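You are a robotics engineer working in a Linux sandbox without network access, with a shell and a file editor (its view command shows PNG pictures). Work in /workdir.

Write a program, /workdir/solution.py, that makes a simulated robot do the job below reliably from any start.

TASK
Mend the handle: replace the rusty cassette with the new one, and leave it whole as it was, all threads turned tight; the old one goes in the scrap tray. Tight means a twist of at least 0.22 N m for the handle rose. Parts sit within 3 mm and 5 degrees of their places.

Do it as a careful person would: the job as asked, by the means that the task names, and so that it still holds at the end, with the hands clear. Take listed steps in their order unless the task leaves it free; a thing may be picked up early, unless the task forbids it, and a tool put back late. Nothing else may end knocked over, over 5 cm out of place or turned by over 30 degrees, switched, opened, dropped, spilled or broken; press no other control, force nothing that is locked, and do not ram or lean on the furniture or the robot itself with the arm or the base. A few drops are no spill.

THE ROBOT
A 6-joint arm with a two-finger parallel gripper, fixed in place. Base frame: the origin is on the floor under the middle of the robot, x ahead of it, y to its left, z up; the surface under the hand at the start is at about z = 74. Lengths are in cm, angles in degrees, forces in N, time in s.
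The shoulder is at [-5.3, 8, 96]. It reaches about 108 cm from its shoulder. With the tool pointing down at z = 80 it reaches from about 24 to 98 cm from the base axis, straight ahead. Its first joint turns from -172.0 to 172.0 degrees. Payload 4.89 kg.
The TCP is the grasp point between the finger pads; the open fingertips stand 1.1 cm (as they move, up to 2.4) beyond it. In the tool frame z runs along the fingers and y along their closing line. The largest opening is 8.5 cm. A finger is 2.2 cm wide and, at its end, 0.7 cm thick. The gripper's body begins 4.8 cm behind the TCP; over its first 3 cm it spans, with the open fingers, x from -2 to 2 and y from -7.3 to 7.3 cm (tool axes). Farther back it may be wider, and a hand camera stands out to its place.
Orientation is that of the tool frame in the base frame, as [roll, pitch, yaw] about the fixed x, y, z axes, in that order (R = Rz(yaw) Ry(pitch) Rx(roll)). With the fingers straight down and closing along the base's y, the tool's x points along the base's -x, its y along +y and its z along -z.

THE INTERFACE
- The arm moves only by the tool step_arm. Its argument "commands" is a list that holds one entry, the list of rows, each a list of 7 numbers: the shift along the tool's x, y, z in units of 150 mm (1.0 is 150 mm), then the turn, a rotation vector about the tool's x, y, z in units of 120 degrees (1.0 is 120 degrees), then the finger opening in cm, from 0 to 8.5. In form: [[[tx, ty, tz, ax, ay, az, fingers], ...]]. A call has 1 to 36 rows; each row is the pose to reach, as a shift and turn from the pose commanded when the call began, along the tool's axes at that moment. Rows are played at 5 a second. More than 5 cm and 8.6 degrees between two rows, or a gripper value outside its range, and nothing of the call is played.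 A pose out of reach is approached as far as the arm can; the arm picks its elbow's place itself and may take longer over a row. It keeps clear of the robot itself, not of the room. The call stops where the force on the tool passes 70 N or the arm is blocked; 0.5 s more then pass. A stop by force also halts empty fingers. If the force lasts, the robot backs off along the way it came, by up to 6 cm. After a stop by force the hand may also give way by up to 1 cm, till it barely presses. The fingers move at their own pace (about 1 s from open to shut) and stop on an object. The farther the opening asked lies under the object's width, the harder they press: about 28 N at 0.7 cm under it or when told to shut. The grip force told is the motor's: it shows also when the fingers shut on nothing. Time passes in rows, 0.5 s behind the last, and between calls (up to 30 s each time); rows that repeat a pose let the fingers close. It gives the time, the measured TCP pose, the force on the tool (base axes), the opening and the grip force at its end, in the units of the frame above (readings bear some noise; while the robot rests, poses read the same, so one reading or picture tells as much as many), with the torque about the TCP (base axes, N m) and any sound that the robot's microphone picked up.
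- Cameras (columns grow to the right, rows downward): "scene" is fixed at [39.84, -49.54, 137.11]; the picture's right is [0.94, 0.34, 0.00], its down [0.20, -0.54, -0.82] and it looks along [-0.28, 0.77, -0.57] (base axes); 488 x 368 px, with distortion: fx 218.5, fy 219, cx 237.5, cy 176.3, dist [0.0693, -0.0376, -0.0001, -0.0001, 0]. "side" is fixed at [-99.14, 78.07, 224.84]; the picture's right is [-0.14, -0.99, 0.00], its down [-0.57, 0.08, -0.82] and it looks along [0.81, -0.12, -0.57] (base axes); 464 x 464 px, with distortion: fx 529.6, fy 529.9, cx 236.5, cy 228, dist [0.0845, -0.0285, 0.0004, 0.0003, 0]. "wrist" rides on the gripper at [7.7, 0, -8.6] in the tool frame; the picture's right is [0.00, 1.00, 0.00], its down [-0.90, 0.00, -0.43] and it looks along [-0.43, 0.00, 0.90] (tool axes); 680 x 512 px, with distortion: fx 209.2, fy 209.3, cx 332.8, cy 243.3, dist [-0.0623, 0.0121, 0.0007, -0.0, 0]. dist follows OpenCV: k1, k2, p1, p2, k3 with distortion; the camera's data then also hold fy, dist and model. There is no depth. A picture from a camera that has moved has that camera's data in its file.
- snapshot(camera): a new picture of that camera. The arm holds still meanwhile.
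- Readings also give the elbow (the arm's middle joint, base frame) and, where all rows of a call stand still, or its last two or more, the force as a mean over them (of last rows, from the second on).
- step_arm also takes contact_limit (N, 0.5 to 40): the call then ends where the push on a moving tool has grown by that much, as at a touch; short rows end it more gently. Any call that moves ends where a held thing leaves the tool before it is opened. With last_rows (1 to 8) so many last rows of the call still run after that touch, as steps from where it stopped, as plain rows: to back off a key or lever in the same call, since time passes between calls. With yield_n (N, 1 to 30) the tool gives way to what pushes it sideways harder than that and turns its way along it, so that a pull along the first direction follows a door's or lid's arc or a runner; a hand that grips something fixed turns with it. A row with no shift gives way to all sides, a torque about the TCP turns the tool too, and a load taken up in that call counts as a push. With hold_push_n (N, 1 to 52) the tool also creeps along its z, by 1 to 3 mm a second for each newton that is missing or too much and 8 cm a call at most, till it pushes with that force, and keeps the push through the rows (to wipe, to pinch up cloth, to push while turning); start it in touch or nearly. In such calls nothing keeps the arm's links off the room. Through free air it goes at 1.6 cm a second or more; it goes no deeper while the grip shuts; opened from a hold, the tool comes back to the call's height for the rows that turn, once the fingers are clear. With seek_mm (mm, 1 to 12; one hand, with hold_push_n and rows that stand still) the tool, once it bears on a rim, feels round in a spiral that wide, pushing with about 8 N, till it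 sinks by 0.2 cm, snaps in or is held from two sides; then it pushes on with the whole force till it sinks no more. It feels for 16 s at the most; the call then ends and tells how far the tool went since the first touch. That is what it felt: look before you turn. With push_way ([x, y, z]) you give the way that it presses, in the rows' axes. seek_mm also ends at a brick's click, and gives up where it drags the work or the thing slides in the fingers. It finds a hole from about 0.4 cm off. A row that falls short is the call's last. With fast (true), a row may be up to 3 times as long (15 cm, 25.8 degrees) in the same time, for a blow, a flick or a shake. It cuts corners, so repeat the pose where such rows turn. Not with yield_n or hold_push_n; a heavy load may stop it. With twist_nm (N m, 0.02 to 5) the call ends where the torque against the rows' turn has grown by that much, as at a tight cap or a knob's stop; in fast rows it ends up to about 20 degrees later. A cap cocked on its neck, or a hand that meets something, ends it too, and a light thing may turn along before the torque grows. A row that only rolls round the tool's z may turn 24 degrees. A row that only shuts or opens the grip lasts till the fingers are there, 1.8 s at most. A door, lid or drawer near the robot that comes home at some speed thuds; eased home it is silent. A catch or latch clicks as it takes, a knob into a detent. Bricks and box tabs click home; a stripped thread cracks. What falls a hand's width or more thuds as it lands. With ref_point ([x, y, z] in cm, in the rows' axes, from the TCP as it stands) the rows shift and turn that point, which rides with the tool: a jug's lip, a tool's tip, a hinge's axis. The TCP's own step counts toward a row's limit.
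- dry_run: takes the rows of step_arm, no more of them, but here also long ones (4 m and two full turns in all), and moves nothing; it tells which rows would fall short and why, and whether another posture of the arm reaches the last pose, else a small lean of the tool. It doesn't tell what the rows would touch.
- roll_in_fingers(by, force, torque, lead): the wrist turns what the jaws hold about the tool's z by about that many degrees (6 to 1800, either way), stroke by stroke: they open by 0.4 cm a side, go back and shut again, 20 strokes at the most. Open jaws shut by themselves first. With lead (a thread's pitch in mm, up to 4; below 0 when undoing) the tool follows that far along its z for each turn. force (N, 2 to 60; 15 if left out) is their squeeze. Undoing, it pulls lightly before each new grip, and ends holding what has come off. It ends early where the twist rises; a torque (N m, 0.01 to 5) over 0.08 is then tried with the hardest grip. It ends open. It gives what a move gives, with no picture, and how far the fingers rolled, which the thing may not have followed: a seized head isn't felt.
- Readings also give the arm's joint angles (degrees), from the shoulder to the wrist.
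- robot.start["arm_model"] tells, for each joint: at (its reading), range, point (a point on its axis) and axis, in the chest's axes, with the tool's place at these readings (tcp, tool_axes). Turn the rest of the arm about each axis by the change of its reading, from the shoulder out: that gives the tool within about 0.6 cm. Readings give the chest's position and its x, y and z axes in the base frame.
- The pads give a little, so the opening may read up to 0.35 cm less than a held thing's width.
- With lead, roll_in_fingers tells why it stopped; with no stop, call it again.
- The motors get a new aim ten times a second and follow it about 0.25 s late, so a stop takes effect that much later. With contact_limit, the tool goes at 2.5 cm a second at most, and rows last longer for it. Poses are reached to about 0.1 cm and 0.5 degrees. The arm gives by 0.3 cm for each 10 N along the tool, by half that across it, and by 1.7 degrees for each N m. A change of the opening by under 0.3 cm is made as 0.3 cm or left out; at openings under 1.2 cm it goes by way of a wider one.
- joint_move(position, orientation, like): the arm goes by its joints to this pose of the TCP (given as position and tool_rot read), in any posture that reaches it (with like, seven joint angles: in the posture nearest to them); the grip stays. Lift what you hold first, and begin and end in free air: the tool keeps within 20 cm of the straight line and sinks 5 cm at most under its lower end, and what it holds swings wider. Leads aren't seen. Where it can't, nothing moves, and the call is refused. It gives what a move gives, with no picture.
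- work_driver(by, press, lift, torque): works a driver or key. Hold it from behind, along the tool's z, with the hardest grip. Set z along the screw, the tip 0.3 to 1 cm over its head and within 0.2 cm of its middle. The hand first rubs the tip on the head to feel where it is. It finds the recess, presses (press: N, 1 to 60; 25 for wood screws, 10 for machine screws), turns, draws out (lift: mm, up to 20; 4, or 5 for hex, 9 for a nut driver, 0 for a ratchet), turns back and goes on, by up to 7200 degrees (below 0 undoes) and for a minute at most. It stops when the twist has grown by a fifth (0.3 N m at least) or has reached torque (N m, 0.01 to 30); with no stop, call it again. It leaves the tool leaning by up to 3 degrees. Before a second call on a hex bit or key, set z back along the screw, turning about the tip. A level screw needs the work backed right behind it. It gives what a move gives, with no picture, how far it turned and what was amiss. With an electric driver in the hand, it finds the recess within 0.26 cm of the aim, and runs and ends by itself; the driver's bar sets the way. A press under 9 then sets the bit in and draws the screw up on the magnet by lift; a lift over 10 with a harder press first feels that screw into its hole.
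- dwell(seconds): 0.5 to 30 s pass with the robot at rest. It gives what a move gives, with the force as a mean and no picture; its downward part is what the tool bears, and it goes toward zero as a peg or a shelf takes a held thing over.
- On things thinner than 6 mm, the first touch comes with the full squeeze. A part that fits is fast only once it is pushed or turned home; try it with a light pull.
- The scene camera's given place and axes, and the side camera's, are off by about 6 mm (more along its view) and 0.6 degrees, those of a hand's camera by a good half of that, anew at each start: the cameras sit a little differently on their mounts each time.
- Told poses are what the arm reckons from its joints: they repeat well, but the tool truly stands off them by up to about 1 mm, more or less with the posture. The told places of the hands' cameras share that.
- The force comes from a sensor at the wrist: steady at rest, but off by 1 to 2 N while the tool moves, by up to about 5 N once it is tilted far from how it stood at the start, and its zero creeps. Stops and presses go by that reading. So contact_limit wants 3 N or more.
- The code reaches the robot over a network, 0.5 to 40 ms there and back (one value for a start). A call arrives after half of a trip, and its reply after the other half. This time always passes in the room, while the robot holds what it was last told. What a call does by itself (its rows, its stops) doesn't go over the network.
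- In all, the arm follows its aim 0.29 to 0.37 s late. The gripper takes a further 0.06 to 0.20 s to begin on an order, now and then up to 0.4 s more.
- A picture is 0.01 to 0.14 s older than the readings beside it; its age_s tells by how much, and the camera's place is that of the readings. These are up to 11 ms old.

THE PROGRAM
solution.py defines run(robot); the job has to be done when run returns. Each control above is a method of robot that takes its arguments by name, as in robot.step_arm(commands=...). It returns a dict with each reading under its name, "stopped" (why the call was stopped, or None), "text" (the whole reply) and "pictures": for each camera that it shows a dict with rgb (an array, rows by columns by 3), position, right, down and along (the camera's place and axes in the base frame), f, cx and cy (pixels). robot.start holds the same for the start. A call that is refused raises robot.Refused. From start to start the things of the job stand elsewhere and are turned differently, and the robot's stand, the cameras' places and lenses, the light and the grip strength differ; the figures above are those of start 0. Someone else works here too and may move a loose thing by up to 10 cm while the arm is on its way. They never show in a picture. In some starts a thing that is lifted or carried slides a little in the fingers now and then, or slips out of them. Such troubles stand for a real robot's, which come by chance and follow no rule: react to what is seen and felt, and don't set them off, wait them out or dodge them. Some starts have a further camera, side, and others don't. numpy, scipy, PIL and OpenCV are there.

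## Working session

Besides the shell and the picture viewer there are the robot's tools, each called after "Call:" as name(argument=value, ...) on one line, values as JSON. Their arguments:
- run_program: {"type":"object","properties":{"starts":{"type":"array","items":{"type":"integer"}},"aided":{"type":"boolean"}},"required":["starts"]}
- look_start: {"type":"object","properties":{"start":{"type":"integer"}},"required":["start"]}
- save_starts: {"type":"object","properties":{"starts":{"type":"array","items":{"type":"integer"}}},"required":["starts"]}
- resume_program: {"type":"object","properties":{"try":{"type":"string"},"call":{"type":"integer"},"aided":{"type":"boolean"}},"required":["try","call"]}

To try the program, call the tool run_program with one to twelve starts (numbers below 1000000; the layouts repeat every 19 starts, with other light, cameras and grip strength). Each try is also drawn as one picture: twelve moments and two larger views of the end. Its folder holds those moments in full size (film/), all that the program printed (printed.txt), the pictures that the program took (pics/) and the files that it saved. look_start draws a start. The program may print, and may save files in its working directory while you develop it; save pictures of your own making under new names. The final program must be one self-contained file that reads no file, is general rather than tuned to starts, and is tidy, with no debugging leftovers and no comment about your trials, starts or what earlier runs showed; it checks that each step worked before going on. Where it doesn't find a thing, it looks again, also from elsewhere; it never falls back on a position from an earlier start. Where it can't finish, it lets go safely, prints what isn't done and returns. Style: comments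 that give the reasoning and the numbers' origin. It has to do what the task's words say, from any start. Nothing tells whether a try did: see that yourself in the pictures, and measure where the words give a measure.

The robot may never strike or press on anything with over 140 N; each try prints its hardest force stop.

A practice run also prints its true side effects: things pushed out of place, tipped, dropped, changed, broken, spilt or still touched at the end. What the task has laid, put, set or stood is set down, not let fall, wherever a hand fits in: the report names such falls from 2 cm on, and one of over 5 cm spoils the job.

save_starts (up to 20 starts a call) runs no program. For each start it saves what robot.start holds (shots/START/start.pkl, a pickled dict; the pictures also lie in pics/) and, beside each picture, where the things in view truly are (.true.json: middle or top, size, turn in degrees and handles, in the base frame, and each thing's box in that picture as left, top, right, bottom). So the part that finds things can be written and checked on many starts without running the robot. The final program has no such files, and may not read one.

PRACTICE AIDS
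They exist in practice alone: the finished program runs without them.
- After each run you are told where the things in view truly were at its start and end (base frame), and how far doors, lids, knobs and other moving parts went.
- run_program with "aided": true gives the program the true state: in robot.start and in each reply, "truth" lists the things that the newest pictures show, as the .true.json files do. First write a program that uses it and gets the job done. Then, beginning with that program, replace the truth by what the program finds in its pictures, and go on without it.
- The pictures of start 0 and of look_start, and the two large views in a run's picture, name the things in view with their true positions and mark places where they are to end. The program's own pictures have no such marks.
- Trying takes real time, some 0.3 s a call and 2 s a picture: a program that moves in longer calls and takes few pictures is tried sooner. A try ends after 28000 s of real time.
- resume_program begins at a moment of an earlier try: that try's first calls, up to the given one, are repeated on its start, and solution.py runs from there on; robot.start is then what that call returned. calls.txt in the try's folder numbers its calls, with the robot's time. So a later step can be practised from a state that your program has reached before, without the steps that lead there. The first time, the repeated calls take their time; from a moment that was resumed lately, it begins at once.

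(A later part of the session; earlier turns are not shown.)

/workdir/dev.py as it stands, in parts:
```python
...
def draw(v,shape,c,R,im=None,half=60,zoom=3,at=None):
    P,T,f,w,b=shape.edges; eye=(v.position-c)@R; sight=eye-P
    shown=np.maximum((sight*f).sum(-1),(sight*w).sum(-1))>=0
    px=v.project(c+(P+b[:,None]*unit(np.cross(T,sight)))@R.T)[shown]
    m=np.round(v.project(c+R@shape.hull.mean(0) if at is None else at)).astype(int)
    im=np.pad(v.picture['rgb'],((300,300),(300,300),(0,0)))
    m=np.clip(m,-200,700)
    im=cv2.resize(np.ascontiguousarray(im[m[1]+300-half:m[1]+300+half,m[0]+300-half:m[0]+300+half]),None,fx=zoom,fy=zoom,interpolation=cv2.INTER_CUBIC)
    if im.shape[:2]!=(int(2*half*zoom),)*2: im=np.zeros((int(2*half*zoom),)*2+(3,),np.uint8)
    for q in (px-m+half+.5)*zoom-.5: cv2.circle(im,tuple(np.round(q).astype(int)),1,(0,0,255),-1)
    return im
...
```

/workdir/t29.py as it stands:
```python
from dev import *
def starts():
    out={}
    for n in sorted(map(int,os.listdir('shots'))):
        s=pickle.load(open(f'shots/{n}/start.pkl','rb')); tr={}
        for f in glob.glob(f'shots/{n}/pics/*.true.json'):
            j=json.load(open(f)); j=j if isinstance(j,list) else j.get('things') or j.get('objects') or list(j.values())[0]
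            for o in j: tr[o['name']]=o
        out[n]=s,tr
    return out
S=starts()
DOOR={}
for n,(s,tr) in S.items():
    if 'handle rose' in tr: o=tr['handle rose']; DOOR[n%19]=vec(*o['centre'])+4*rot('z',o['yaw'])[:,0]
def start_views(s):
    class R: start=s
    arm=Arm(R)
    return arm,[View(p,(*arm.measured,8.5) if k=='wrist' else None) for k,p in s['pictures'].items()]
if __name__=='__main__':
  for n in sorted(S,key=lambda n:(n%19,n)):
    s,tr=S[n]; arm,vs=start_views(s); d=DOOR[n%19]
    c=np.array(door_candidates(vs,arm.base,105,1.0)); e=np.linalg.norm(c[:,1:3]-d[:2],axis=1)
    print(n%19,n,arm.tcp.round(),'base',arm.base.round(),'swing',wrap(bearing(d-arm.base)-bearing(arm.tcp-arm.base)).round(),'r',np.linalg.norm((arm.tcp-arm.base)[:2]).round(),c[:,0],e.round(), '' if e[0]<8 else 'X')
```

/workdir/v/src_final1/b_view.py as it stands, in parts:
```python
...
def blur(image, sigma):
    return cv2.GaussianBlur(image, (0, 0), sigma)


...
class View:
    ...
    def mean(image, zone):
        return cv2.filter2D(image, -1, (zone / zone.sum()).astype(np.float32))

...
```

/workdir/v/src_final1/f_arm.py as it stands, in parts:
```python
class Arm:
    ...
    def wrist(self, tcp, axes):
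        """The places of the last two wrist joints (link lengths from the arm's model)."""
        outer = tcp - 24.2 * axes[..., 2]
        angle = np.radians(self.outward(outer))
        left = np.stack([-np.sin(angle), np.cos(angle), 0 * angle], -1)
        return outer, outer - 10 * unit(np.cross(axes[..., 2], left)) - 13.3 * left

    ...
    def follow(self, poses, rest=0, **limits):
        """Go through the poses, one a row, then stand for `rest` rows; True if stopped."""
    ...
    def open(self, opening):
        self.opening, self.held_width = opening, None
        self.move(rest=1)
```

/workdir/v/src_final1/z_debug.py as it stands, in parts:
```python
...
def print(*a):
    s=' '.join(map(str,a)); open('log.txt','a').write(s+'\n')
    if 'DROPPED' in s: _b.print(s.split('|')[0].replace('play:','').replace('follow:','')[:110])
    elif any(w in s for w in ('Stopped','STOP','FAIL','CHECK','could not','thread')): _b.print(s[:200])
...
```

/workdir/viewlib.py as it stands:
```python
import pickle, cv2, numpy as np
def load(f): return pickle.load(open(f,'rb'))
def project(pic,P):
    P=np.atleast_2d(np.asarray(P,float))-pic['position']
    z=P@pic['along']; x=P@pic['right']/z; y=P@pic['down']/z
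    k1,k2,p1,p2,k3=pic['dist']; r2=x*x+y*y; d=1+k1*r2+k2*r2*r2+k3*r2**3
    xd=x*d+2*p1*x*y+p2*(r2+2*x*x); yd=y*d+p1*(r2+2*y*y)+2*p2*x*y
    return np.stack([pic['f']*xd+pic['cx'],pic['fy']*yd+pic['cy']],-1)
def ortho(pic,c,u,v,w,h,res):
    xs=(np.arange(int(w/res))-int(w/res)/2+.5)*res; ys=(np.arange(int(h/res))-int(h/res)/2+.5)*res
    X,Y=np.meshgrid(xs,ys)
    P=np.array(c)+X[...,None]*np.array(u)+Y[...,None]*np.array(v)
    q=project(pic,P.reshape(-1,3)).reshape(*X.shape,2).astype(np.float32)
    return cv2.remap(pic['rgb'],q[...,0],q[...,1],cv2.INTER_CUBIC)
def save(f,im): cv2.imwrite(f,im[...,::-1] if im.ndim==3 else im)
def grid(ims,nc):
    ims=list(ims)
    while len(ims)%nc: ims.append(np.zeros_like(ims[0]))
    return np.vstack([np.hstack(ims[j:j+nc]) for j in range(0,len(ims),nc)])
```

View /workdir/v/x.png

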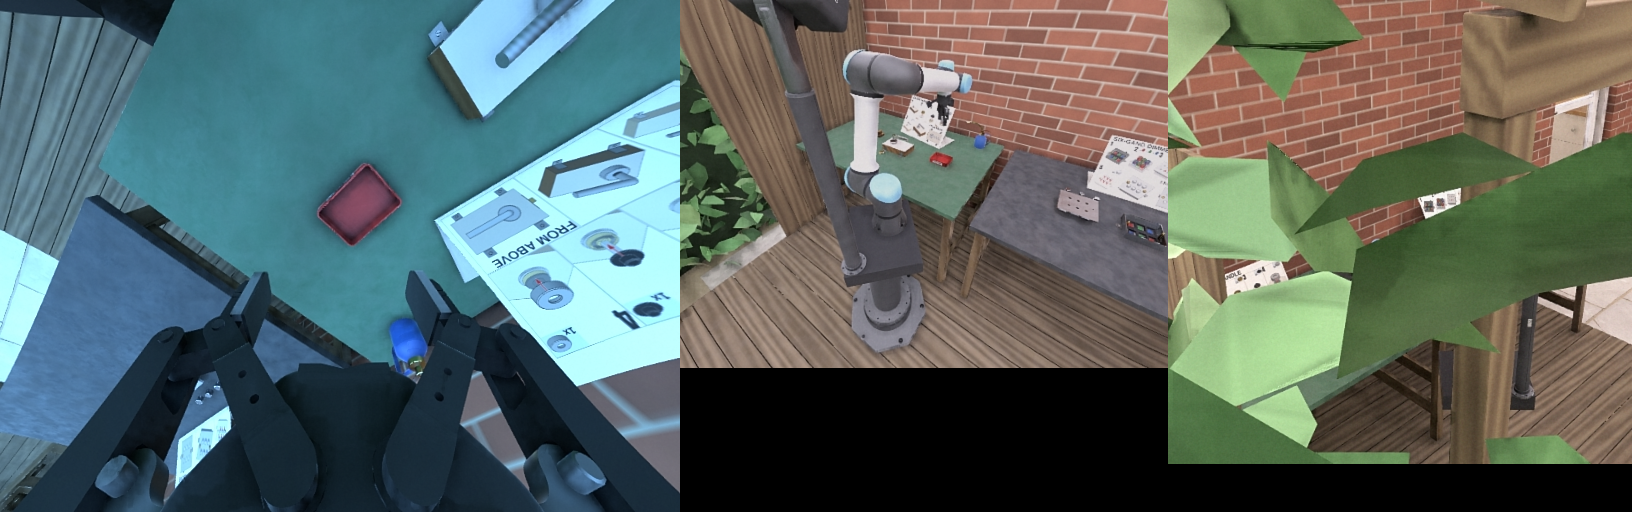

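Call:
run_program(starts=[231], aided=true)

```text
start 231: the program crashed; ended at 93 s after 54 calls; force stops 0; side effects: none; picture: runs/049_start231/film.png
truly, at the start (base frame, cm): nylon bush middle [16.3, 75.7, 80.2], turned -45.0 degrees; handle rose middle [16.3, 75.7, 79.3], turned -45.0 degrees; door lever middle [20.3, 71.6, 83.0], turned -45.0 degrees; lev scrap top [45.3, 51.6, 74.4], turned -45.0 degrees; scrap tray middle [45.3, 51.6, 75.5], turned -45.0 degrees
truly, at the end (base frame, cm): cassette middle [6.9, 70.3, 74.4], turned -158.0 degrees; handle rose middle [16.3, 75.7, 79.3], turned -45.0 degrees; door lever middle [20.3, 71.6, 83.0], turned -45.0 degrees; lev scrap top [45.3, 51.6, 74.4], turned -45.0 degrees; scrap tray middle [45.3, 51.6, 75.5], turned -45.0 degrees
04.6] [  4. -30.  -0.] first [-63. -30.  -0.]
    None [47.4, 7.4, 0.0, 107.2, 137.4, 109.9, 38.8] ["joints allow a turn about the tool's z of: [130.0, -210.0]"]
CALL 10 [ 42.2  47.  104.6] [  4. -30.  -0.] -> [ 42.2  47.  104.6] [ 74. -30.   0.] first [ 12. -30.  -0.]
    None [30.9, 2.5, 0.0, 112.7, 137.9, 69.8, -39.3] ["joints allow a turn about the tool's z of: [210.0, -130.0]"]
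CALL 11 [ 42.2  47.  104.6] [ 74. -30.   0.] -> [ 42.2  47.  104.6] [149. -30.  -0.] first [ 82. -30.   0.]
    None [28.8, 17.3, 0.0, 84.7, 85.6, 64.5, -124.5] ["joints allow a turn about the tool's z of: [300.0, -50.0]"]
cands [[0.23, -10.01, -103.0, 90.0], [0.17, 6.99, -102.0, 90.0], [0.13, -12.01, -88.0, 90.0]]
cands [[0.23, -10.01, -103.0, 90.0], [0.17, 6.99, -102.0, 90.0], [0.13, -12.01, -88.0, 90.0]]
CALL 20 [ 42.2  47.  104.6] [149. -30.  -0.] -> [ 42.2  47.  104.6] [ -8. -30.  -0.] first [142. -30.  -0.]
    None [49.2, 9.5, 0.0, 103.4, 130.5, 114.6, 53.1] ["joints allow a turn about the tool's z of: [120.0, -220.0]"]
CALL 9 [ 42.2  47.  104.6] [ -8. -30.  -0.] -> [ 42.2  47.  104.6] [-71. -30.  -0.] first [-16. -30.  -0.]
    None [49.5, 23.7, 0.0, 75.8, 83.4, 115.6, 124.1] ["joints allow a turn about the tool's z of: [50.0, -300.0]"]
CALL 11 [ 42.2  47.  104.6] [-71. -30.  -0.] -> [ 42.2  47.  104.6] [  4. -30.  -0.] first [-63. -30.  -0.]
    None [47.6, 7.5, 0.0, 107.4, 137.8, 110.2, 39.1] ["joints allow a turn about the tool's z of: [130.0, -210.0]"]
CALL 10 [ 42.2  47.  104.6] [  4. -30.  -0.] -> [ 42.2  47.  104.6] [ 74. -30.   0.] first [ 12. -30.  -0.]
    None [30.9, 2.4, 0.0, 113.0, 138.5, 69.8, -39.2] ["joints allow a turn about the tool's z of: [210.0, -130.0]"]
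CALL 11 [ 42.2  47.  104.6] [ 74. -30.   0.] -> [ 42.2  47.  104.6] [149. -30.  -0.] first [ 82. -30.   0.]
    None [28.9, 17.4, 0.0, 84.6, 85.5, 64.6, -124.3] ["joints allow a turn about the tool's z of: [300.0, -50.0]"]
cands [[0.23, -10.01, -103.0, 90.0], [0.17, 6.99, -102.0, 90.0], [0.12, -12.01, -88.0, 90.0]]
Traceback (most recent call last):
  File "solution.py", line 1454, in run
    try: Mender(robot).spot_door()
         ~~~~~~~~~~~~~~~~~~~~~~~^^
  File "solution.py", line 791, in spot_door
    raise Failed("the door was not found")
<run_path>.Failed: the door was not found
```

```bash
cd /workdir && cat > t33.py <<'EOF'
from dev import *
from PIL import Image
import sys
for run in sys.argv[1:]:
    out=[]
    for f in sorted(glob.glob(f'runs/{run}/pics/*wrist.png')):
        im=np.array(Image.open(f).convert('RGB')).astype(float)
        g=np.median(im[440:505,300:380].reshape(-1,3),0); g2=im[440:505,300:380].mean((0,1))
        out.append(f'{g2[0]/g2[1]:.2f}/{g2[2]/g2[1]:.2f}/{g2[1]:.0f}')
    print(run,' '.join(out[:24]))
EOF
python t33.py 045_start231 043_start100 043_start101 043_start103 043_start106 040_start61
```

```text
045_start231 
043_start100 0.96/0.92/22 1.04/0.97/32 0.99/0.94/31 0.98/0.93/29 1.01/0.92/21 0.97/0.93/38 1.04/0.99/26 1.04/1.04/43 1.03/0.94/22 0.96/0.94/42 1.04/0.98/23 0.96/0.94/35 0.96/0.93/36 0.98/0.98/31 0.97/0.97/36 0.97/0.97/36 0.97/0.94/30 1.00/0.98/27 0.96/0.94/41 0.96/0.94/35 1.04/0.98/23 0.96/0.94/38 1.03/0.94/23
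043_start101 1.02/0.96/34 1.06/0.95/37 1.03/0.97/34 0.99/0.93/29 1.05/0.92/20 0.99/0.96/37 1.06/1.01/31 1.05/1.04/37 1.05/0.95/24 0.98/0.95/43 1.04/1.00/29 0.98/0.95/36 0.98/0.96/35 0.98/0.98/34 0.97/0.97/41 0.97/0.97/40 0.95/0.94/38 0.96/0.97/37 0.98/0.95/38 0.98/0.96/41 1.05/1.00/29 0.98/0.95/42 1.05/0.95/25
043_start103 1.07/0.91/37 1.12/0.85/31 1.06/0.92/35 1.04/0.90/38 1.09/0.85/16 1.02/0.90/43 1.10/0.94/26 1.09/0.99/39 1.11/0.87/18 1.01/0.89/43 1.10/0.94/27 1.01/0.90/42 1.01/0.90/40 1.04/0.91/33 1.03/0.89/31 1.04/0.90/35 1.00/0.91/38 1.01/0.94/40 1.02/0.90/41 1.01/0.89/43 1.09/0.93/27 1.01/0.88/39 1.09/0.89/24
043_start106 1.06/0.93/40 1.09/0.71/29 1.11/0.94/41 1.14/0.85/27 1.10/0.82/26
040_start61 1.02/0.96/32 1.03/0.98/39 1.01/0.97/39 1.01/0.94/32 1.03/0.91/20 1.00/0.96/45 1.05/0.99/24 1.06/1.05/43 1.10/1.00/29 0.99/0.94/50 1.05/0.95/23 0.99/0.96/46 0.99/0.97/46 1.08/0.99/29 0.99/0.95/47 1.06/0.92/20 1.00/0.97/51 0.99/0.96/44 1.06/1.01/41 0.99/0.96/51 1.05/0.94/34 1.04/0.90/21 1.00/0.97/50 1.06/0.99/33
```

```bash
cd /workdir && python t33.py 049_start231; cat > t34.py <<'EOF'
from t29 import *
R=[]
for n,(s,tr) in S.items():
    row=[n]
    for k in ('scene','side'):
        if k not in s['pictures']: row+=[np.nan]*3; continue
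        rgb=s['pictures'][k]['rgb'].reshape(-1,3).astype(float); m=rgb.mean(0); row+=[m[0]/m[1],m[2]/m[1],m[1]]
    im=s['pictures']['wrist']['rgb'].astype(np.float32); g=im[400:500,300:380,1]
    row.append((g-blur(g,2)).std()); L=np.log(im[...,1]+20); row.append(np.percentile(np.abs(cv2.Laplacian(blur(L,.6),-1)),99.5))
    R.append(row)
R=np.array(R)
for q in (0,5,50,95,100): print(q,np.nanpercentile(R,q,axis=0).round(2))
for c in range(1,9): o=np.argsort(R[:,c]); o=o[~np.isnan(R[o,c])]; print(c,R[o[:2],0],R[o[-2:],0])
EOF
python t34.py
```

```text
049_start231 0.51/1.29/31 0.57/1.27/31 0.46/1.26/24 0.54/1.26/40 0.53/1.26/25 0.58/1.26/35 0.48/1.24/27 0.53/1.26/36 0.55/1.27/31 0.57/1.27/33 0.48/1.24/27 0.53/1.27/36 0.55/1.27/31 0.58/1.27/33 0.48/1.24/27 0.52/1.27/35 0.54/1.26/27 0.57/1.27/32 0.47/1.25/25 0.53/1.26/37 0.54/1.26/28 0.56/1.27/30 0.49/1.25/28 0.54/1.25/40
0 [ 0.    0.94  0.81 80.11  1.    0.73 90.73  0.68  0.19]
5 [  4.9    0.99   0.85  92.37   1.12   0.86 101.33   0.84   0.23]
50 [229.     1.1    0.9  114.69   1.19   0.89 118.15   1.95   0.41]
95 [273.1    1.24   0.95 131.04   1.26   0.95 131.84   4.7    0.69]
100 [278.     1.26   0.97 139.73   1.29   0.97 147.75   7.06   0.76]
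1 [256. 270.] [209. 224.]
2 [206. 245.] [233.   4.]
3 [268.   2.] [ 14. 249.]
4 [224.  17.] [213. 202.]
5 [224. 206.] [ 11. 227.]
6 [208. 270.] [242. 200.]
7 [207. 227.] [  7. 204.]
8 [259. 247.] [224. 253.]
```

Call:
save_starts(starts=[300,301,302,303,304,305,306,307,308,309,310,311,312,313,314,315,316,317,318,319])

```text
shots/300: start.pkl, pics/000_scene.true.json, pics/000_wrist.true.json
shots/301: start.pkl, pics/000_scene.true.json, pics/000_wrist.true.json, pics/000_side.true.json
shots/302: start.pkl, pics/000_scene.true.json, pics/000_wrist.true.json, pics/000_side.true.json
shots/303: start.pkl, pics/000_scene.true.json, pics/000_wrist.true.json, pics/000_side.true.json
shots/304: start.pkl, pics/000_scene.true.json, pics/000_wrist.true.json, pics/000_side.true.json
shots/305: start.pkl, pics/000_scene.true.json, pics/000_wrist.true.json, pics/000_side.true.json
shots/306: start.pkl, pics/000_scene.true.json, pics/000_wrist.true.json, pics/000_side.true.json
shots/307: start.pkl, pics/000_scene.true.json, pics/000_wrist.true.json, pics/000_side.true.json
shots/308: start.pkl, pics/000_scene.true.json, pics/000_wrist.true.json, pics/000_side.true.json
shots/309: start.pkl, pics/000_scene.true.json, pics/000_wrist.true.json, pics/000_side.true.json
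shots/310: start.pkl, pics/000_scene.true.json, pics/000_wrist.true.json, pics/000_side.true.json
shots/311: start.pkl, pics/000_scene.true.json, pics/000_wrist.true.json, pics/000_side.true.json
shots/312: start.pkl, pics/000_scene.true.json, pics/000_wrist.true.json, pics/000_side.true.json
shots/313: start.pkl, pics/000_scene.true.json, pics/000_wrist.true.json, pics/000_side.true.json
shots/314: start.pkl, pics/000_scene.true.json, pics/000_wrist.true.json, pics/000_side.true.json
shots/315: start.pkl, pics/000_scene.true.json, pics/000_wrist.true.json, pics/000_side.true.json
shots/316: start.pkl, pics/000_scene.true.json, pics/000_wrist.true.json, pics/000_side.true.json
shots/317: start.pkl, pics/000_scene.true.json, pics/000_wrist.true.json, pics/000_side.true.json
shots/318: start.pkl, pics/000_scene.true.json, pics/000_wrist.true.json, pics/000_side.true.json
shots/319: start.pkl, pics/000_scene.true.json, pics/000_wrist.true.json, pics/000_side.true.json
```

Call:
save_starts(starts=[320,321,322,323,324,325,326,327,328,329,330,331,332,333,334,335,336,337,338,339])

```text
shots/320: start.pkl, pics/000_scene.true.json, pics/000_wrist.true.json, pics/000_side.true.json
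shots/321: start.pkl, pics/000_scene.true.json, pics/000_wrist.true.json, pics/000_side.true.json
shots/322: start.pkl, pics/000_scene.true.json, pics/000_wrist.true.json, pics/000_side.true.json
shots/323: start.pkl, pics/000_scene.true.json, pics/000_wrist.true.json, pics/000_side.true.json
shots/324: start.pkl, pics/000_scene.true.json, pics/000_wrist.true.json, pics/000_side.true.json
shots/325: start.pkl, pics/000_scene.true.json, pics/000_wrist.true.json, pics/000_side.true.json
shots/326: start.pkl, pics/000_scene.true.json, pics/000_wrist.true.json, pics/000_side.true.json
shots/327: start.pkl, pics/000_scene.true.json, pics/000_wrist.true.json, pics/000_side.true.json
shots/328: start.pkl, pics/000_scene.true.json, pics/000_wrist.true.json, pics/000_side.true.json
shots/329: start.pkl, pics/000_scene.true.json, pics/000_wrist.true.json, pics/000_side.true.json
shots/330: start.pkl, pics/000_scene.true.json, pics/000_wrist.true.json, pics/000_side.true.json
shots/331: start.pkl, pics/000_scene.true.json, pics/000_wrist.true.json, pics/000_side.true.json
shots/332: start.pkl, pics/000_scene.true.json, pics/000_wrist.true.json, pics/000_side.true.json
shots/333: start.pkl, pics/000_scene.true.json, pics/000_wrist.true.json, pics/000_side.true.json
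shots/334: start.pkl, pics/000_scene.true.json, pics/000_wrist.true.json, pics/000_side.true.json
shots/335: start.pkl, pics/000_scene.true.json, pics/000_wrist.true.json, pics/000_side.true.json
shots/336: start.pkl, pics/000_scene.true.json, pics/000_wrist.true.json, pics/000_side.true.json
shots/337: start.pkl, pics/000_scene.true.json, pics/000_wrist.true.json, pics/000_side.true.json
shots/338: start.pkl, pics/000_scene.true.json, pics/000_wrist.true.json, pics/000_side.true.json
shots/339: start.pkl, pics/000_scene.true.json, pics/000_wrist.true.json, pics/000_side.true.json
```

Call:
save_starts(starts=[340,341,342,343,344,345,346,347,348,349,350,351,352,353,354,355,356,357,358,359])

```text
shots/340: start.pkl, pics/000_scene.true.json, pics/000_wrist.true.json, pics/000_side.true.json
shots/341: start.pkl, pics/000_scene.true.json, pics/000_wrist.true.json, pics/000_side.true.json
shots/342: start.pkl, pics/000_scene.true.json, pics/000_wrist.true.json, pics/000_side.true.json
shots/343: start.pkl, pics/000_scene.true.json, pics/000_wrist.true.json, pics/000_side.true.json
shots/344: start.pkl, pics/000_scene.true.json, pics/000_wrist.true.json, pics/000_side.true.json
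shots/345: start.pkl, pics/000_scene.true.json, pics/000_wrist.true.json, pics/000_side.true.json
shots/346: start.pkl, pics/000_scene.true.json, pics/000_wrist.true.json, pics/000_side.true.json
shots/347: start.pkl, pics/000_scene.true.json, pics/000_wrist.true.json, pics/000_side.true.json
shots/348: start.pkl, pics/000_scene.true.json, pics/000_wrist.true.json, pics/000_side.true.json
shots/349: start.pkl, pics/000_scene.true.json, pics/000_wrist.true.json, pics/000_side.true.json
shots/350: start.pkl, pics/000_scene.true.json, pics/000_wrist.true.json, pics/000_side.true.json
shots/351: start.pkl, pics/000_scene.true.json, pics/000_wrist.true.json, pics/000_side.true.json
shots/352: start.pkl, pics/000_scene.true.json, pics/000_wrist.true.json, pics/000_side.true.json
shots/353: start.pkl, pics/000_scene.true.json, pics/000_wrist.true.json, pics/000_side.true.json
shots/354: start.pkl, pics/000_scene.true.json, pics/000_wrist.true.json, pics/000_side.true.json
shots/355: start.pkl, pics/000_scene.true.json, pics/000_wrist.true.json, pics/000_side.true.json
shots/356: start.pkl, pics/000_scene.true.json, pics/000_wrist.true.json, pics/000_side.true.json
shots/357: start.pkl, pics/000_scene.true.json, pics/000_wrist.true.json, pics/000_side.true.json
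shots/358: start.pkl, pics/000_scene.true.json, pics/000_wrist.true.json, pics/000_side.true.json
shots/359: start.pkl, pics/000_scene.true.json, pics/000_wrist.true.json, pics/000_side.true.json
```

Call:
save_starts(starts=[360,361,362,363,364,365,366,367,368,369,370,371,372,373,374,375,376,377,378,379])

```text
shots/360: start.pkl, pics/000_scene.true.json, pics/000_wrist.true.json, pics/000_side.true.json
shots/361: start.pkl, pics/000_scene.true.json, pics/000_wrist.true.json, pics/000_side.true.json
shots/362: start.pkl, pics/000_scene.true.json, pics/000_wrist.true.json, pics/000_side.true.json
shots/363: start.pkl, pics/000_scene.true.json, pics/000_wrist.true.json, pics/000_side.true.json
shots/364: start.pkl, pics/000_scene.true.json, pics/000_wrist.true.json, pics/000_side.true.json
shots/365: start.pkl, pics/000_scene.true.json, pics/000_wrist.true.json, pics/000_side.true.json
shots/366: start.pkl, pics/000_scene.true.json, pics/000_wrist.true.json, pics/000_side.true.json
shots/367: start.pkl, pics/000_scene.true.json, pics/000_wrist.true.json, pics/000_side.true.json
shots/368: start.pkl, pics/000_scene.true.json, pics/000_wrist.true.json, pics/000_side.true.json
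shots/369: start.pkl, pics/000_scene.true.json, pics/000_wrist.true.json, pics/000_side.true.json
shots/370: start.pkl, pics/000_scene.true.json, pics/000_wrist.true.json, pics/000_side.true.json
shots/371: start.pkl, pics/000_scene.true.json, pics/000_wrist.true.json, pics/000_side.true.json
shots/372: start.pkl, pics/000_scene.true.json, pics/000_wrist.true.json
shots/373: start.pkl, pics/000_scene.true.json, pics/000_wrist.true.json, pics/000_side.true.json
shots/374: start.pkl, pics/000_scene.true.json, pics/000_wrist.true.json, pics/000_side.true.json
shots/375: start.pkl, pics/000_scene.true.json, pics/000_wrist.true.json, pics/000_side.true.json
shots/376: start.pkl, pics/000_scene.true.json, pics/000_wrist.true.json, pics/000_side.true.json
shots/377: start.pkl, pics/000_scene.true.json, pics/000_wrist.true.json, pics/000_side.true.json
shots/378: start.pkl, pics/000_scene.true.json, pics/000_wrist.true.json, pics/000_side.true.json
shots/379: start.pkl, pics/000_scene.true.json, pics/000_wrist.true.json, pics/000_side.true.json
```

Call:
save_starts(starts=[380,381,382,383,384,385,386,387,388,389,390,391,392,393,394,395,396,397,398,399])

```text
shots/380: start.pkl, pics/000_scene.true.json, pics/000_wrist.true.json, pics/000_side.true.json
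shots/381: start.pkl, pics/000_scene.true.json, pics/000_wrist.true.json, pics/000_side.true.json
shots/382: start.pkl, pics/000_scene.true.json, pics/000_wrist.true.json, pics/000_side.true.json
shots/383: start.pkl, pics/000_scene.true.json, pics/000_wrist.true.json, pics/000_side.true.json
shots/384: start.pkl, pics/000_scene.true.json, pics/000_wrist.true.json, pics/000_side.true.json
shots/385: start.pkl, pics/000_scene.true.json, pics/000_wrist.true.json, pics/000_side.true.json
shots/386: start.pkl, pics/000_scene.true.json, pics/000_wrist.true.json, pics/000_side.true.json
shots/387: start.pkl, pics/000_scene.true.json, pics/000_wrist.true.json, pics/000_side.true.json
shots/388: start.pkl, pics/000_scene.true.json, pics/000_wrist.true.json, pics/000_side.true.json
shots/389: start.pkl, pics/000_scene.true.json, pics/000_wrist.true.json, pics/000_side.true.json
shots/390: start.pkl, pics/000_scene.true.json, pics/000_wrist.true.json, pics/000_side.true.json
shots/391: start.pkl, pics/000_scene.true.json, pics/000_wrist.true.json, pics/000_side.true.json
shots/392: start.pkl, pics/000_scene.true.json, pics/000_wrist.true.json, pics/000_side.true.json
shots/393: start.pkl, pics/000_scene.true.json, pics/000_wrist.true.json, pics/000_side.true.json
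shots/394: start.pkl, pics/000_scene.true.json, pics/000_wrist.true.json, pics/000_side.true.json
shots/395: start.pkl, pics/000_scene.true.json, pics/000_wrist.true.json, pics/000_side.true.json
shots/396: start.pkl, pics/000_scene.true.json, pics/000_wrist.true.json, pics/000_side.true.json
shots/397: start.pkl, pics/000_scene.true.json, pics/000_wrist.true.json, pics/000_side.true.json
shots/398: start.pkl, pics/000_scene.true.json, pics/000_wrist.true.json, pics/000_side.true.json
shots/399: start.pkl, pics/000_scene.true.json, pics/000_wrist.true.json, pics/000_side.true.json
```

```bash
cd /workdir
cat > t35.py <<'EOF'
from dev import *
ims=[];R=[]
for n in sorted(map(int,os.listdir('shots'))):
    s=pickle.load(open(f'shots/{n}/start.pkl','rb')); p=s['pictures']['wrist']; im=p['rgb'].astype(np.float32)
    g=im[400:500,300:380].mean((0,1)); gg=im[400:500,300:380,1]; L=np.log(im[...,1]+20)
    R.append((n,g[0]/g[1],g[2]/g[1],g[1],im.mean(),(im.min(-1)>250).mean(),(gg-blur(gg,2)).std(),np.percentile(np.abs(cv2.Laplacian(blur(L,.6),-1)),99.5),p['f'],im.shape[1],s['position'][2],np.hypot(s['position'][0]-6,s['position'][1])))
    if n>=300:
        t=cv2.resize(p['rgb'],(136,102),interpolation=cv2.INTER_AREA).copy(); cv2.putText(t,str(n),(50,96),0,.5,(255,255,0),1); ims.append(t)
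save('v/x.png',grid(ims,12)); R=np.array(R)
for c,name in enumerate('n R/G B/G G mean sat grain sharp f w z r'.split()):
    if c: o=np.argsort(R[:,c]); print(name,R[o[:3],c].round(2),R[o[:3],0],np.median(R[:,c]).round(2),R[o[-3:],c].round(2),R[o[-3:],0])
W=np.array([pickle.load(open(sorted(glob.glob(r+'/d*pkl'))[0],'rb'))['white'] for r in glob.glob('runs/0[34]*') if glob.glob(r+'/d*pkl')]); print(len(W),W.min(0),W.mean(0),W.max(0))
EOF
python t35.py
```

```text
R/G [0.51 0.93 0.93] [231. 356. 254.] 1.03 [1.16 1.17 1.17] [202.   9.   7.]
B/G [0.87 0.87 0.87] [  5. 245. 372.] 0.95 [1.04 1.07 1.27] [251. 274. 231.]
G [21.12 21.4  21.92] [397. 313. 387.] 36.0 [61.06 63.03 67.23] [227. 383. 257.]
mean [81.   81.13 81.57] [269. 203.  12.] 102.37 [127.34 133.84 146.44] [322. 377. 383.]
sat [0. 0. 0.] [ 0. 10. 13.] 0.0 [0.08 0.08 0.1 ] [262. 264. 377.]
grain [0.68 0.69 0.74] [207. 227. 371.] 1.94 [6.12 7.06 8.88] [  7. 204. 310.]
sharp [0.19 0.19 0.21] [259. 247. 372.] 0.39 [0.72 0.75 0.76] [320. 224. 253.]
f [209.2 209.2 209.2] [0. 1. 2.] 209.2 [209.2 209.2 209.2] [397. 398. 399.]
w [680. 680. 680.] [0. 1. 2.] 680.0 [680. 680. 680.] [397. 398. 399.]
z [102.77 102.81 102.83] [260.   2.   8.] 108.49 [113.66 113.66 113.69] [348. 261. 273.]
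r [37.95 38.62 38.97] [303. 254. 372.] 52.26 [63.05 64.24 64.64] [250. 239. 260.]
61 [182.08 169.75 167.71] [217.   203.24 203.71] [254.23 241.74 246.99]
```

View /workdir/v/x.png

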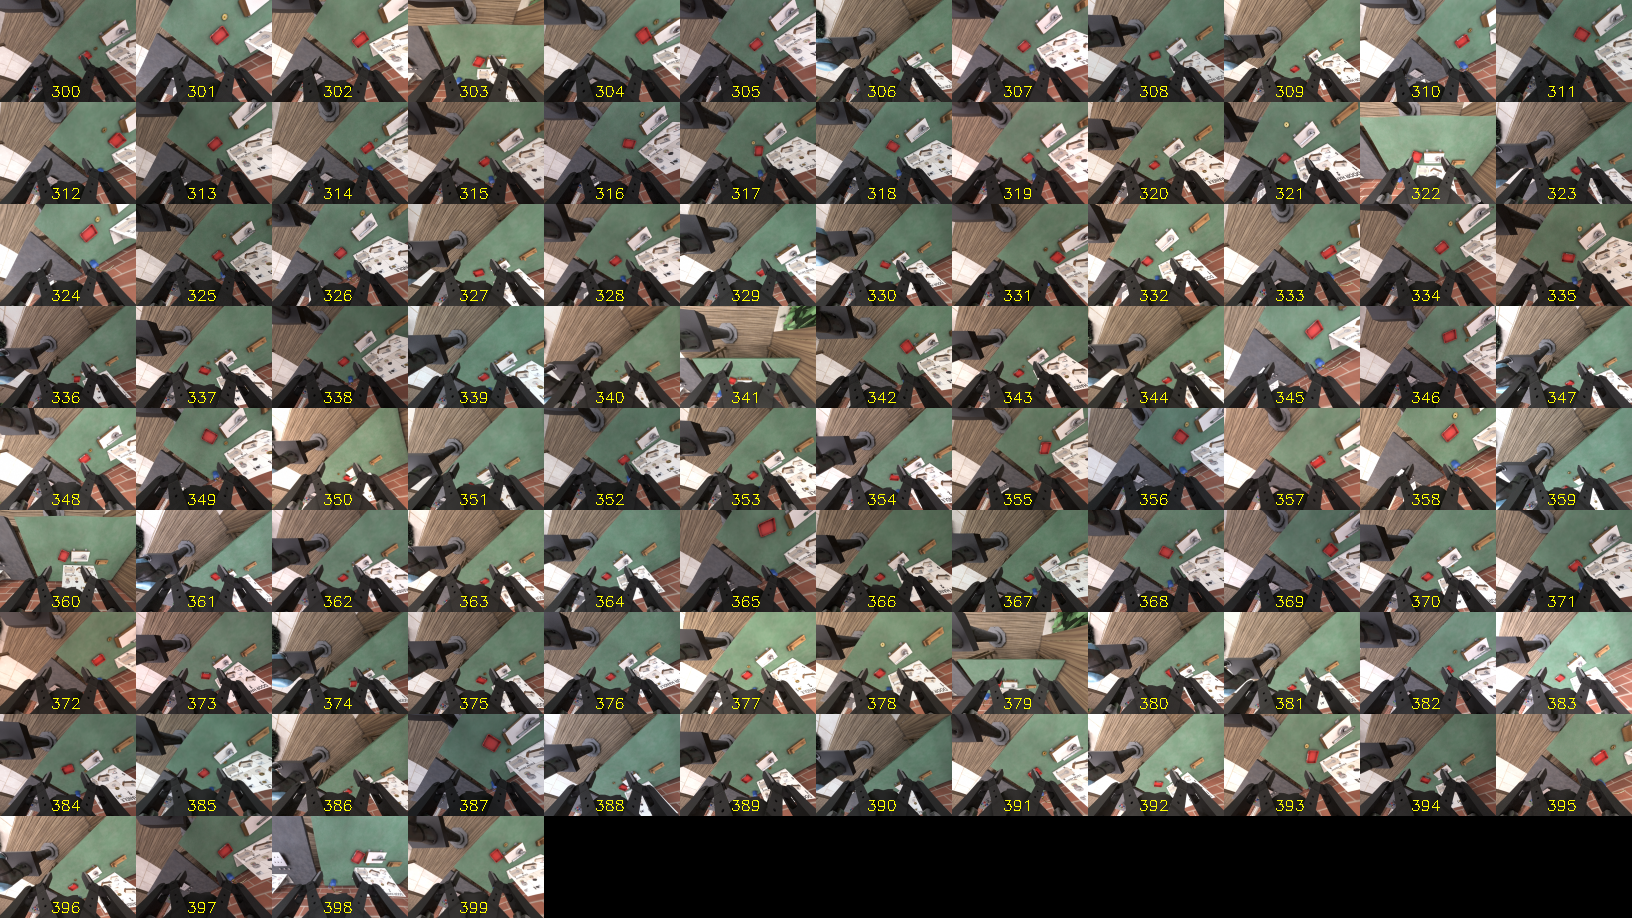

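```bash
cd /workdir && wc -l src/*.py && cat src/a_base.py src/b_view.py
```

```text
    64 src/a_base.py
    71 src/aided.py
   116 src/aided2.py
   134 src/b_view.py
    57 src/c_door.py
   185 src/d_shapes.py
   135 src/e_bench.py
   112 src/f_arm.py
   322 src/g_eye.py
   434 src/h_job.py
    65 src/motion.py
    15 src/t_lift.py
    19 src/x_env.py
    19 src/y_drops.py
    10 src/y_peek.py
    12 src/y_text.py
    35 src/y_toss.py
    33 src/y_wedge.py
    88 src/z_debug.py
  1926 total
"""Mend a door handle: swap its rusty spring cassette for the new one.

A piece of door lies flat on a green table. On its square spindle sit, from the bottom up: the
cassette, a nylon bush, the rose (screwed on) and the lever (held by a catch). The program

1. finds the door, and fits its pose and the hand camera's true mount to the door's edges;
2. takes off lever, rose and bush and parks them on the door, then lays the old cassette in the tray;
3. threads the new cassette and the other parts back on, screws the rose tight and clicks the lever home.

Parts are found by matching their outline and colour to several hand-camera views. Each step is
checked, by sight or by feeling the height of the stack. A part that has been moved or has slipped
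is looked for, set upright if need be, and the step is done again.

Units are cm, degrees, N and N m. Axes are 3 x 3 matrices whose columns lie in the base frame.
"""
from contextlib import suppress

import cv2
import numpy as np
from scipy.optimize import least_squares
from scipy.spatial.transform import Rotation

UP = np.array([0.0, 0.0, 1.0])
DOWN = np.diag([-1.0, 1.0, -1.0])       # the tool's axes with the fingers down, at heading 0
TABLE_HEIGHT, DOOR_THICKNESS = 74.0, 4.4    # the height is only a first guess; the door's top is felt
FAINT, LIKELY, SURE = 0.2, 0.36, 0.45   # agreement with the pictures: clutter gives up to 0.3, a part 0.4 to 0.9
RANDOM = np.random.default_rng(0)


class Dropped(Exception):
    """The part is not where it was thought to be, or has left the fingers."""


class Failed(Exception):
    """The job cannot go on."""


def vec(*values):
    return np.array(values, float)


def unit(v):
    return v / np.maximum(np.linalg.norm(v, axis=-1, keepdims=True), 1e-9)


def rot(axes, degrees):
    return Rotation.from_euler(axes, degrees, degrees=True).as_matrix()


def turn(rotvec):
    return Rotation.from_rotvec(rotvec, degrees=True).as_matrix()


def wrap(angle, period=360.0):
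    return (angle + period / 2) % period - period / 2


def bearing(v):
    return np.degrees(np.arctan2(v[..., 1], v[..., 0]))


def fingertip(opening):
    """How far the fingertips stand beyond the TCP; they swing on an arc (felt on the table)."""
    return np.interp(opening, [0, 2.6, 3.8, 5.25, 7.0, 8.5], [2.45, 2.41, 2.25, 2.03, 1.6, 1.1])


def round_kernel(size):
    return cv2.getStructuringElement(cv2.MORPH_ELLIPSE, (size, size))


def blur(image, sigma):
    return cv2.GaussianBlur(image, (0, 0), sigma)


def gripper_blocks(opening):
    """The gripper as blocks of eight corners (tool axes): pad, knuckle and link a side, and the body."""
    half, tip = opening / 2, fingertip(opening)

    def block(*ends):
        return np.array([[sign * x, y, z] for x, y0, y1, z in ends for y in (y0, y1) for sign in (-1, 1)])

    finger = [block((1.1, half, half + 0.75, tip), (1.1, half, half + 1.2, tip - 3.8)),
              block((1.35, half + 0.6, half + 1.4, tip - 2.0), (1.35, half + 0.2, half + 3.3, tip - 5.0)),
              block((1.9, half + 0.2, half + 3.3, tip - 4.5), (1.9, 0.5, 7.3, -7.5))]
    body = block((2.0, -2.5, 2.5, -4.8), (3.0, -3.8, 3.8, -8.0))
    return finger + [corners * (1, -1, 1) for corners in finger] + [body]


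class View:
    """A picture with its camera; `hand` is (TCP, tool axes, opening) for the wrist camera."""

    def __init__(self, picture, hand=None, mount=np.zeros(6)):
        self.picture, self.maps, self.bench = picture, {}, None
        self.rgb = blur(picture["rgb"].astype(np.float32), 0.7)
        self.remount(mount)
        self.clear = np.pad(np.ones(np.subtract(self.rgb.shape[:2], 6), np.float32), 3)
        if hand is not None:
            tcp, axes, opening = hand
            for block in gripper_blocks(opening):
                outline = cv2.convexHull(np.round(self.project(tcp + block @ axes.T)).astype(np.int32))
                cv2.fillConvexPoly(self.clear, outline, 0)
            self.clear = cv2.erode(self.clear, np.ones((5, 5)))

    def remount(self, mount):
        """Correct the told camera pose by a shift (cm) and a turn (degrees) in its own axes."""
        axes = np.array([self.picture[k] for k in ("right", "down", "along")]).T
        self.position = self.picture["position"] + axes @ mount[:3]
        self.axes = axes @ turn(mount[3:])

    def project(self, points):
        local = (points - self.position.astype(points.dtype)) @ self.axes.astype(points.dtype)
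        depth = np.maximum(local[..., 2], 1e-3)
        # The lens polynomial folds back far outside the picture, so the angle is capped.
        x, y = (np.clip(local[..., k] / depth, -2.5, 2.5) for k in (0, 1))
        pic = self.picture
        k1, k2, p1, p2, k3 = map(float, pic.get("dist", np.zeros(5)))
        r2 = x * x + y * y
        gain = 1 + r2 * (k1 + r2 * (k2 + r2 * k3))
        u = x * gain + 2 * p1 * x * y + p2 * (r2 + 2 * x * x)
        v = y * gain + 2 * p2 * x * y + p1 * (r2 + 2 * y * y)
        return np.stack([pic["f"] * u + pic["cx"], pic.get("fy", pic["f"]) * v + pic["cy"]], -1)

    def sees(self, points):
        """Which points lie in the picture and not behind the gripper."""
        return (self.sample(self.project(points), self.clear) > 0.9) & ((points - self.position) @ self.axes[:, 2] > 1)

    def not_under_door(self, points):
        """Which points are not hidden by the door's top, once that has been measured."""
        if self.bench is None:
            return True
        middle, axes = self.bench.at(4, 0, 0), self.bench.axes
        local, eye = (points - middle.astype(np.float32)) @ axes.astype(np.float32), (self.position - middle) @ axes
        share = eye[2] / np.maximum(eye[2] - local[..., 2], 1)
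        x, y = (eye[k] + share * (local[..., k] - eye[k]) for k in (0, 1))
        return (local[..., 2] > -0.8) | (np.abs(x) > 10) | (np.abs(y) > 6)

    def behind(self, points, balls, radius):
        """Which points are hidden by any of these balls."""
        rays, centres = unit(points - self.position), balls - self.position
        return ((centres ** 2).sum(-1) - (rays @ centres.T) ** 2 < radius ** 2).any(-1)

    def sample(self, pixels, image=None):
        image = self.rgb if image is None else image
        flat = pixels.reshape(-1, 2).astype(np.float32)
        count = len(flat)
        flat = np.resize(flat, (-(-count // 1000), 1000, 2))    # remap takes under 32768 a side
        values = cv2.remap(image, flat, None, cv2.INTER_LINEAR, borderMode=cv2.BORDER_REPLICATE)
        return values.reshape(-1, *image.shape[2:])[:count].reshape(pixels.shape[:-1] + image.shape[2:])

    def colours(self, points):
        return self.sample(self.project(points))


def level_grid(centre, half, step, z):
    """Points of a level square, rows along y."""
    ticks = np.arange(-half, half + step / 2, step)
    x, y = np.meshgrid(centre[0] + ticks, centre[1] + ticks)
    return np.stack([x, y, np.full_like(x, z)], -1)


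def is_green(rgb):
    return rgb[..., 1] > 1.06 * np.maximum(rgb[..., 0], 0.97 * rgb[..., 2]) + 2


def is_white(rgb):
    return (rgb.min(-1) > 0.72 * rgb.max(-1)) & (rgb.mean(-1) > 130) & ~is_green(rgb)


def door_candidates(views, centre, half, step):
    """Likely places (score, x, y, yaw modulo 180) of a white 20 x 12 cm top on a green table."""
    points = level_grid(centre, half, step, TABLE_HEIGHT + DOOR_THICKNESS)
    white, green, seen = (np.zeros(points.shape[:2], np.float32) for _ in range(3))
    for view in views:
        # A view counts by how sharply it shows the spot.
        sight = points - view.position
        weight = view.sees(points) * view.picture["f"] * np.abs(sight[..., 2]) ** 0.5 / (sight ** 2).sum(-1) ** 0.75
        rgb = view.colours(points)
        white += weight * is_white(rgb)
        green += weight * is_green(rgb)
        seen += weight
    white, green = white / (seen + 0.05), green / (seen + 0.05)

    def mean(image, zone):
        return cv2.filter2D(image, -1, (zone / zone.sum()).astype(np.float32))

    yaws, scores = np.arange(0, 180, 5), []
    for yaw in yaws:
        local = np.abs(level_grid((0, 0), 20, step, 0) @ rot("z", yaw))
        outside = np.maximum(local[..., 0] - 10, local[..., 1] - 6)
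        contrast = mean(white, outside < 0) - mean(white, (outside > 0) & (outside < 2.5))
        scores.append(contrast * np.minimum(1, mean(green, (outside > 2) & (outside < 7)) / 0.6))
    scores = np.array(scores)
    best, found = scores.max(0), []
    while len(found) < 3:
        row, col = np.unravel_index(best.argmax(), best.shape)
        found.append((best[row, col], *points[row, col, :2], yaws[scores[:, row, col].argmax()]))
        best[np.linalg.norm(points - points[row, col], axis=-1) < 15] = -1
    return found
```

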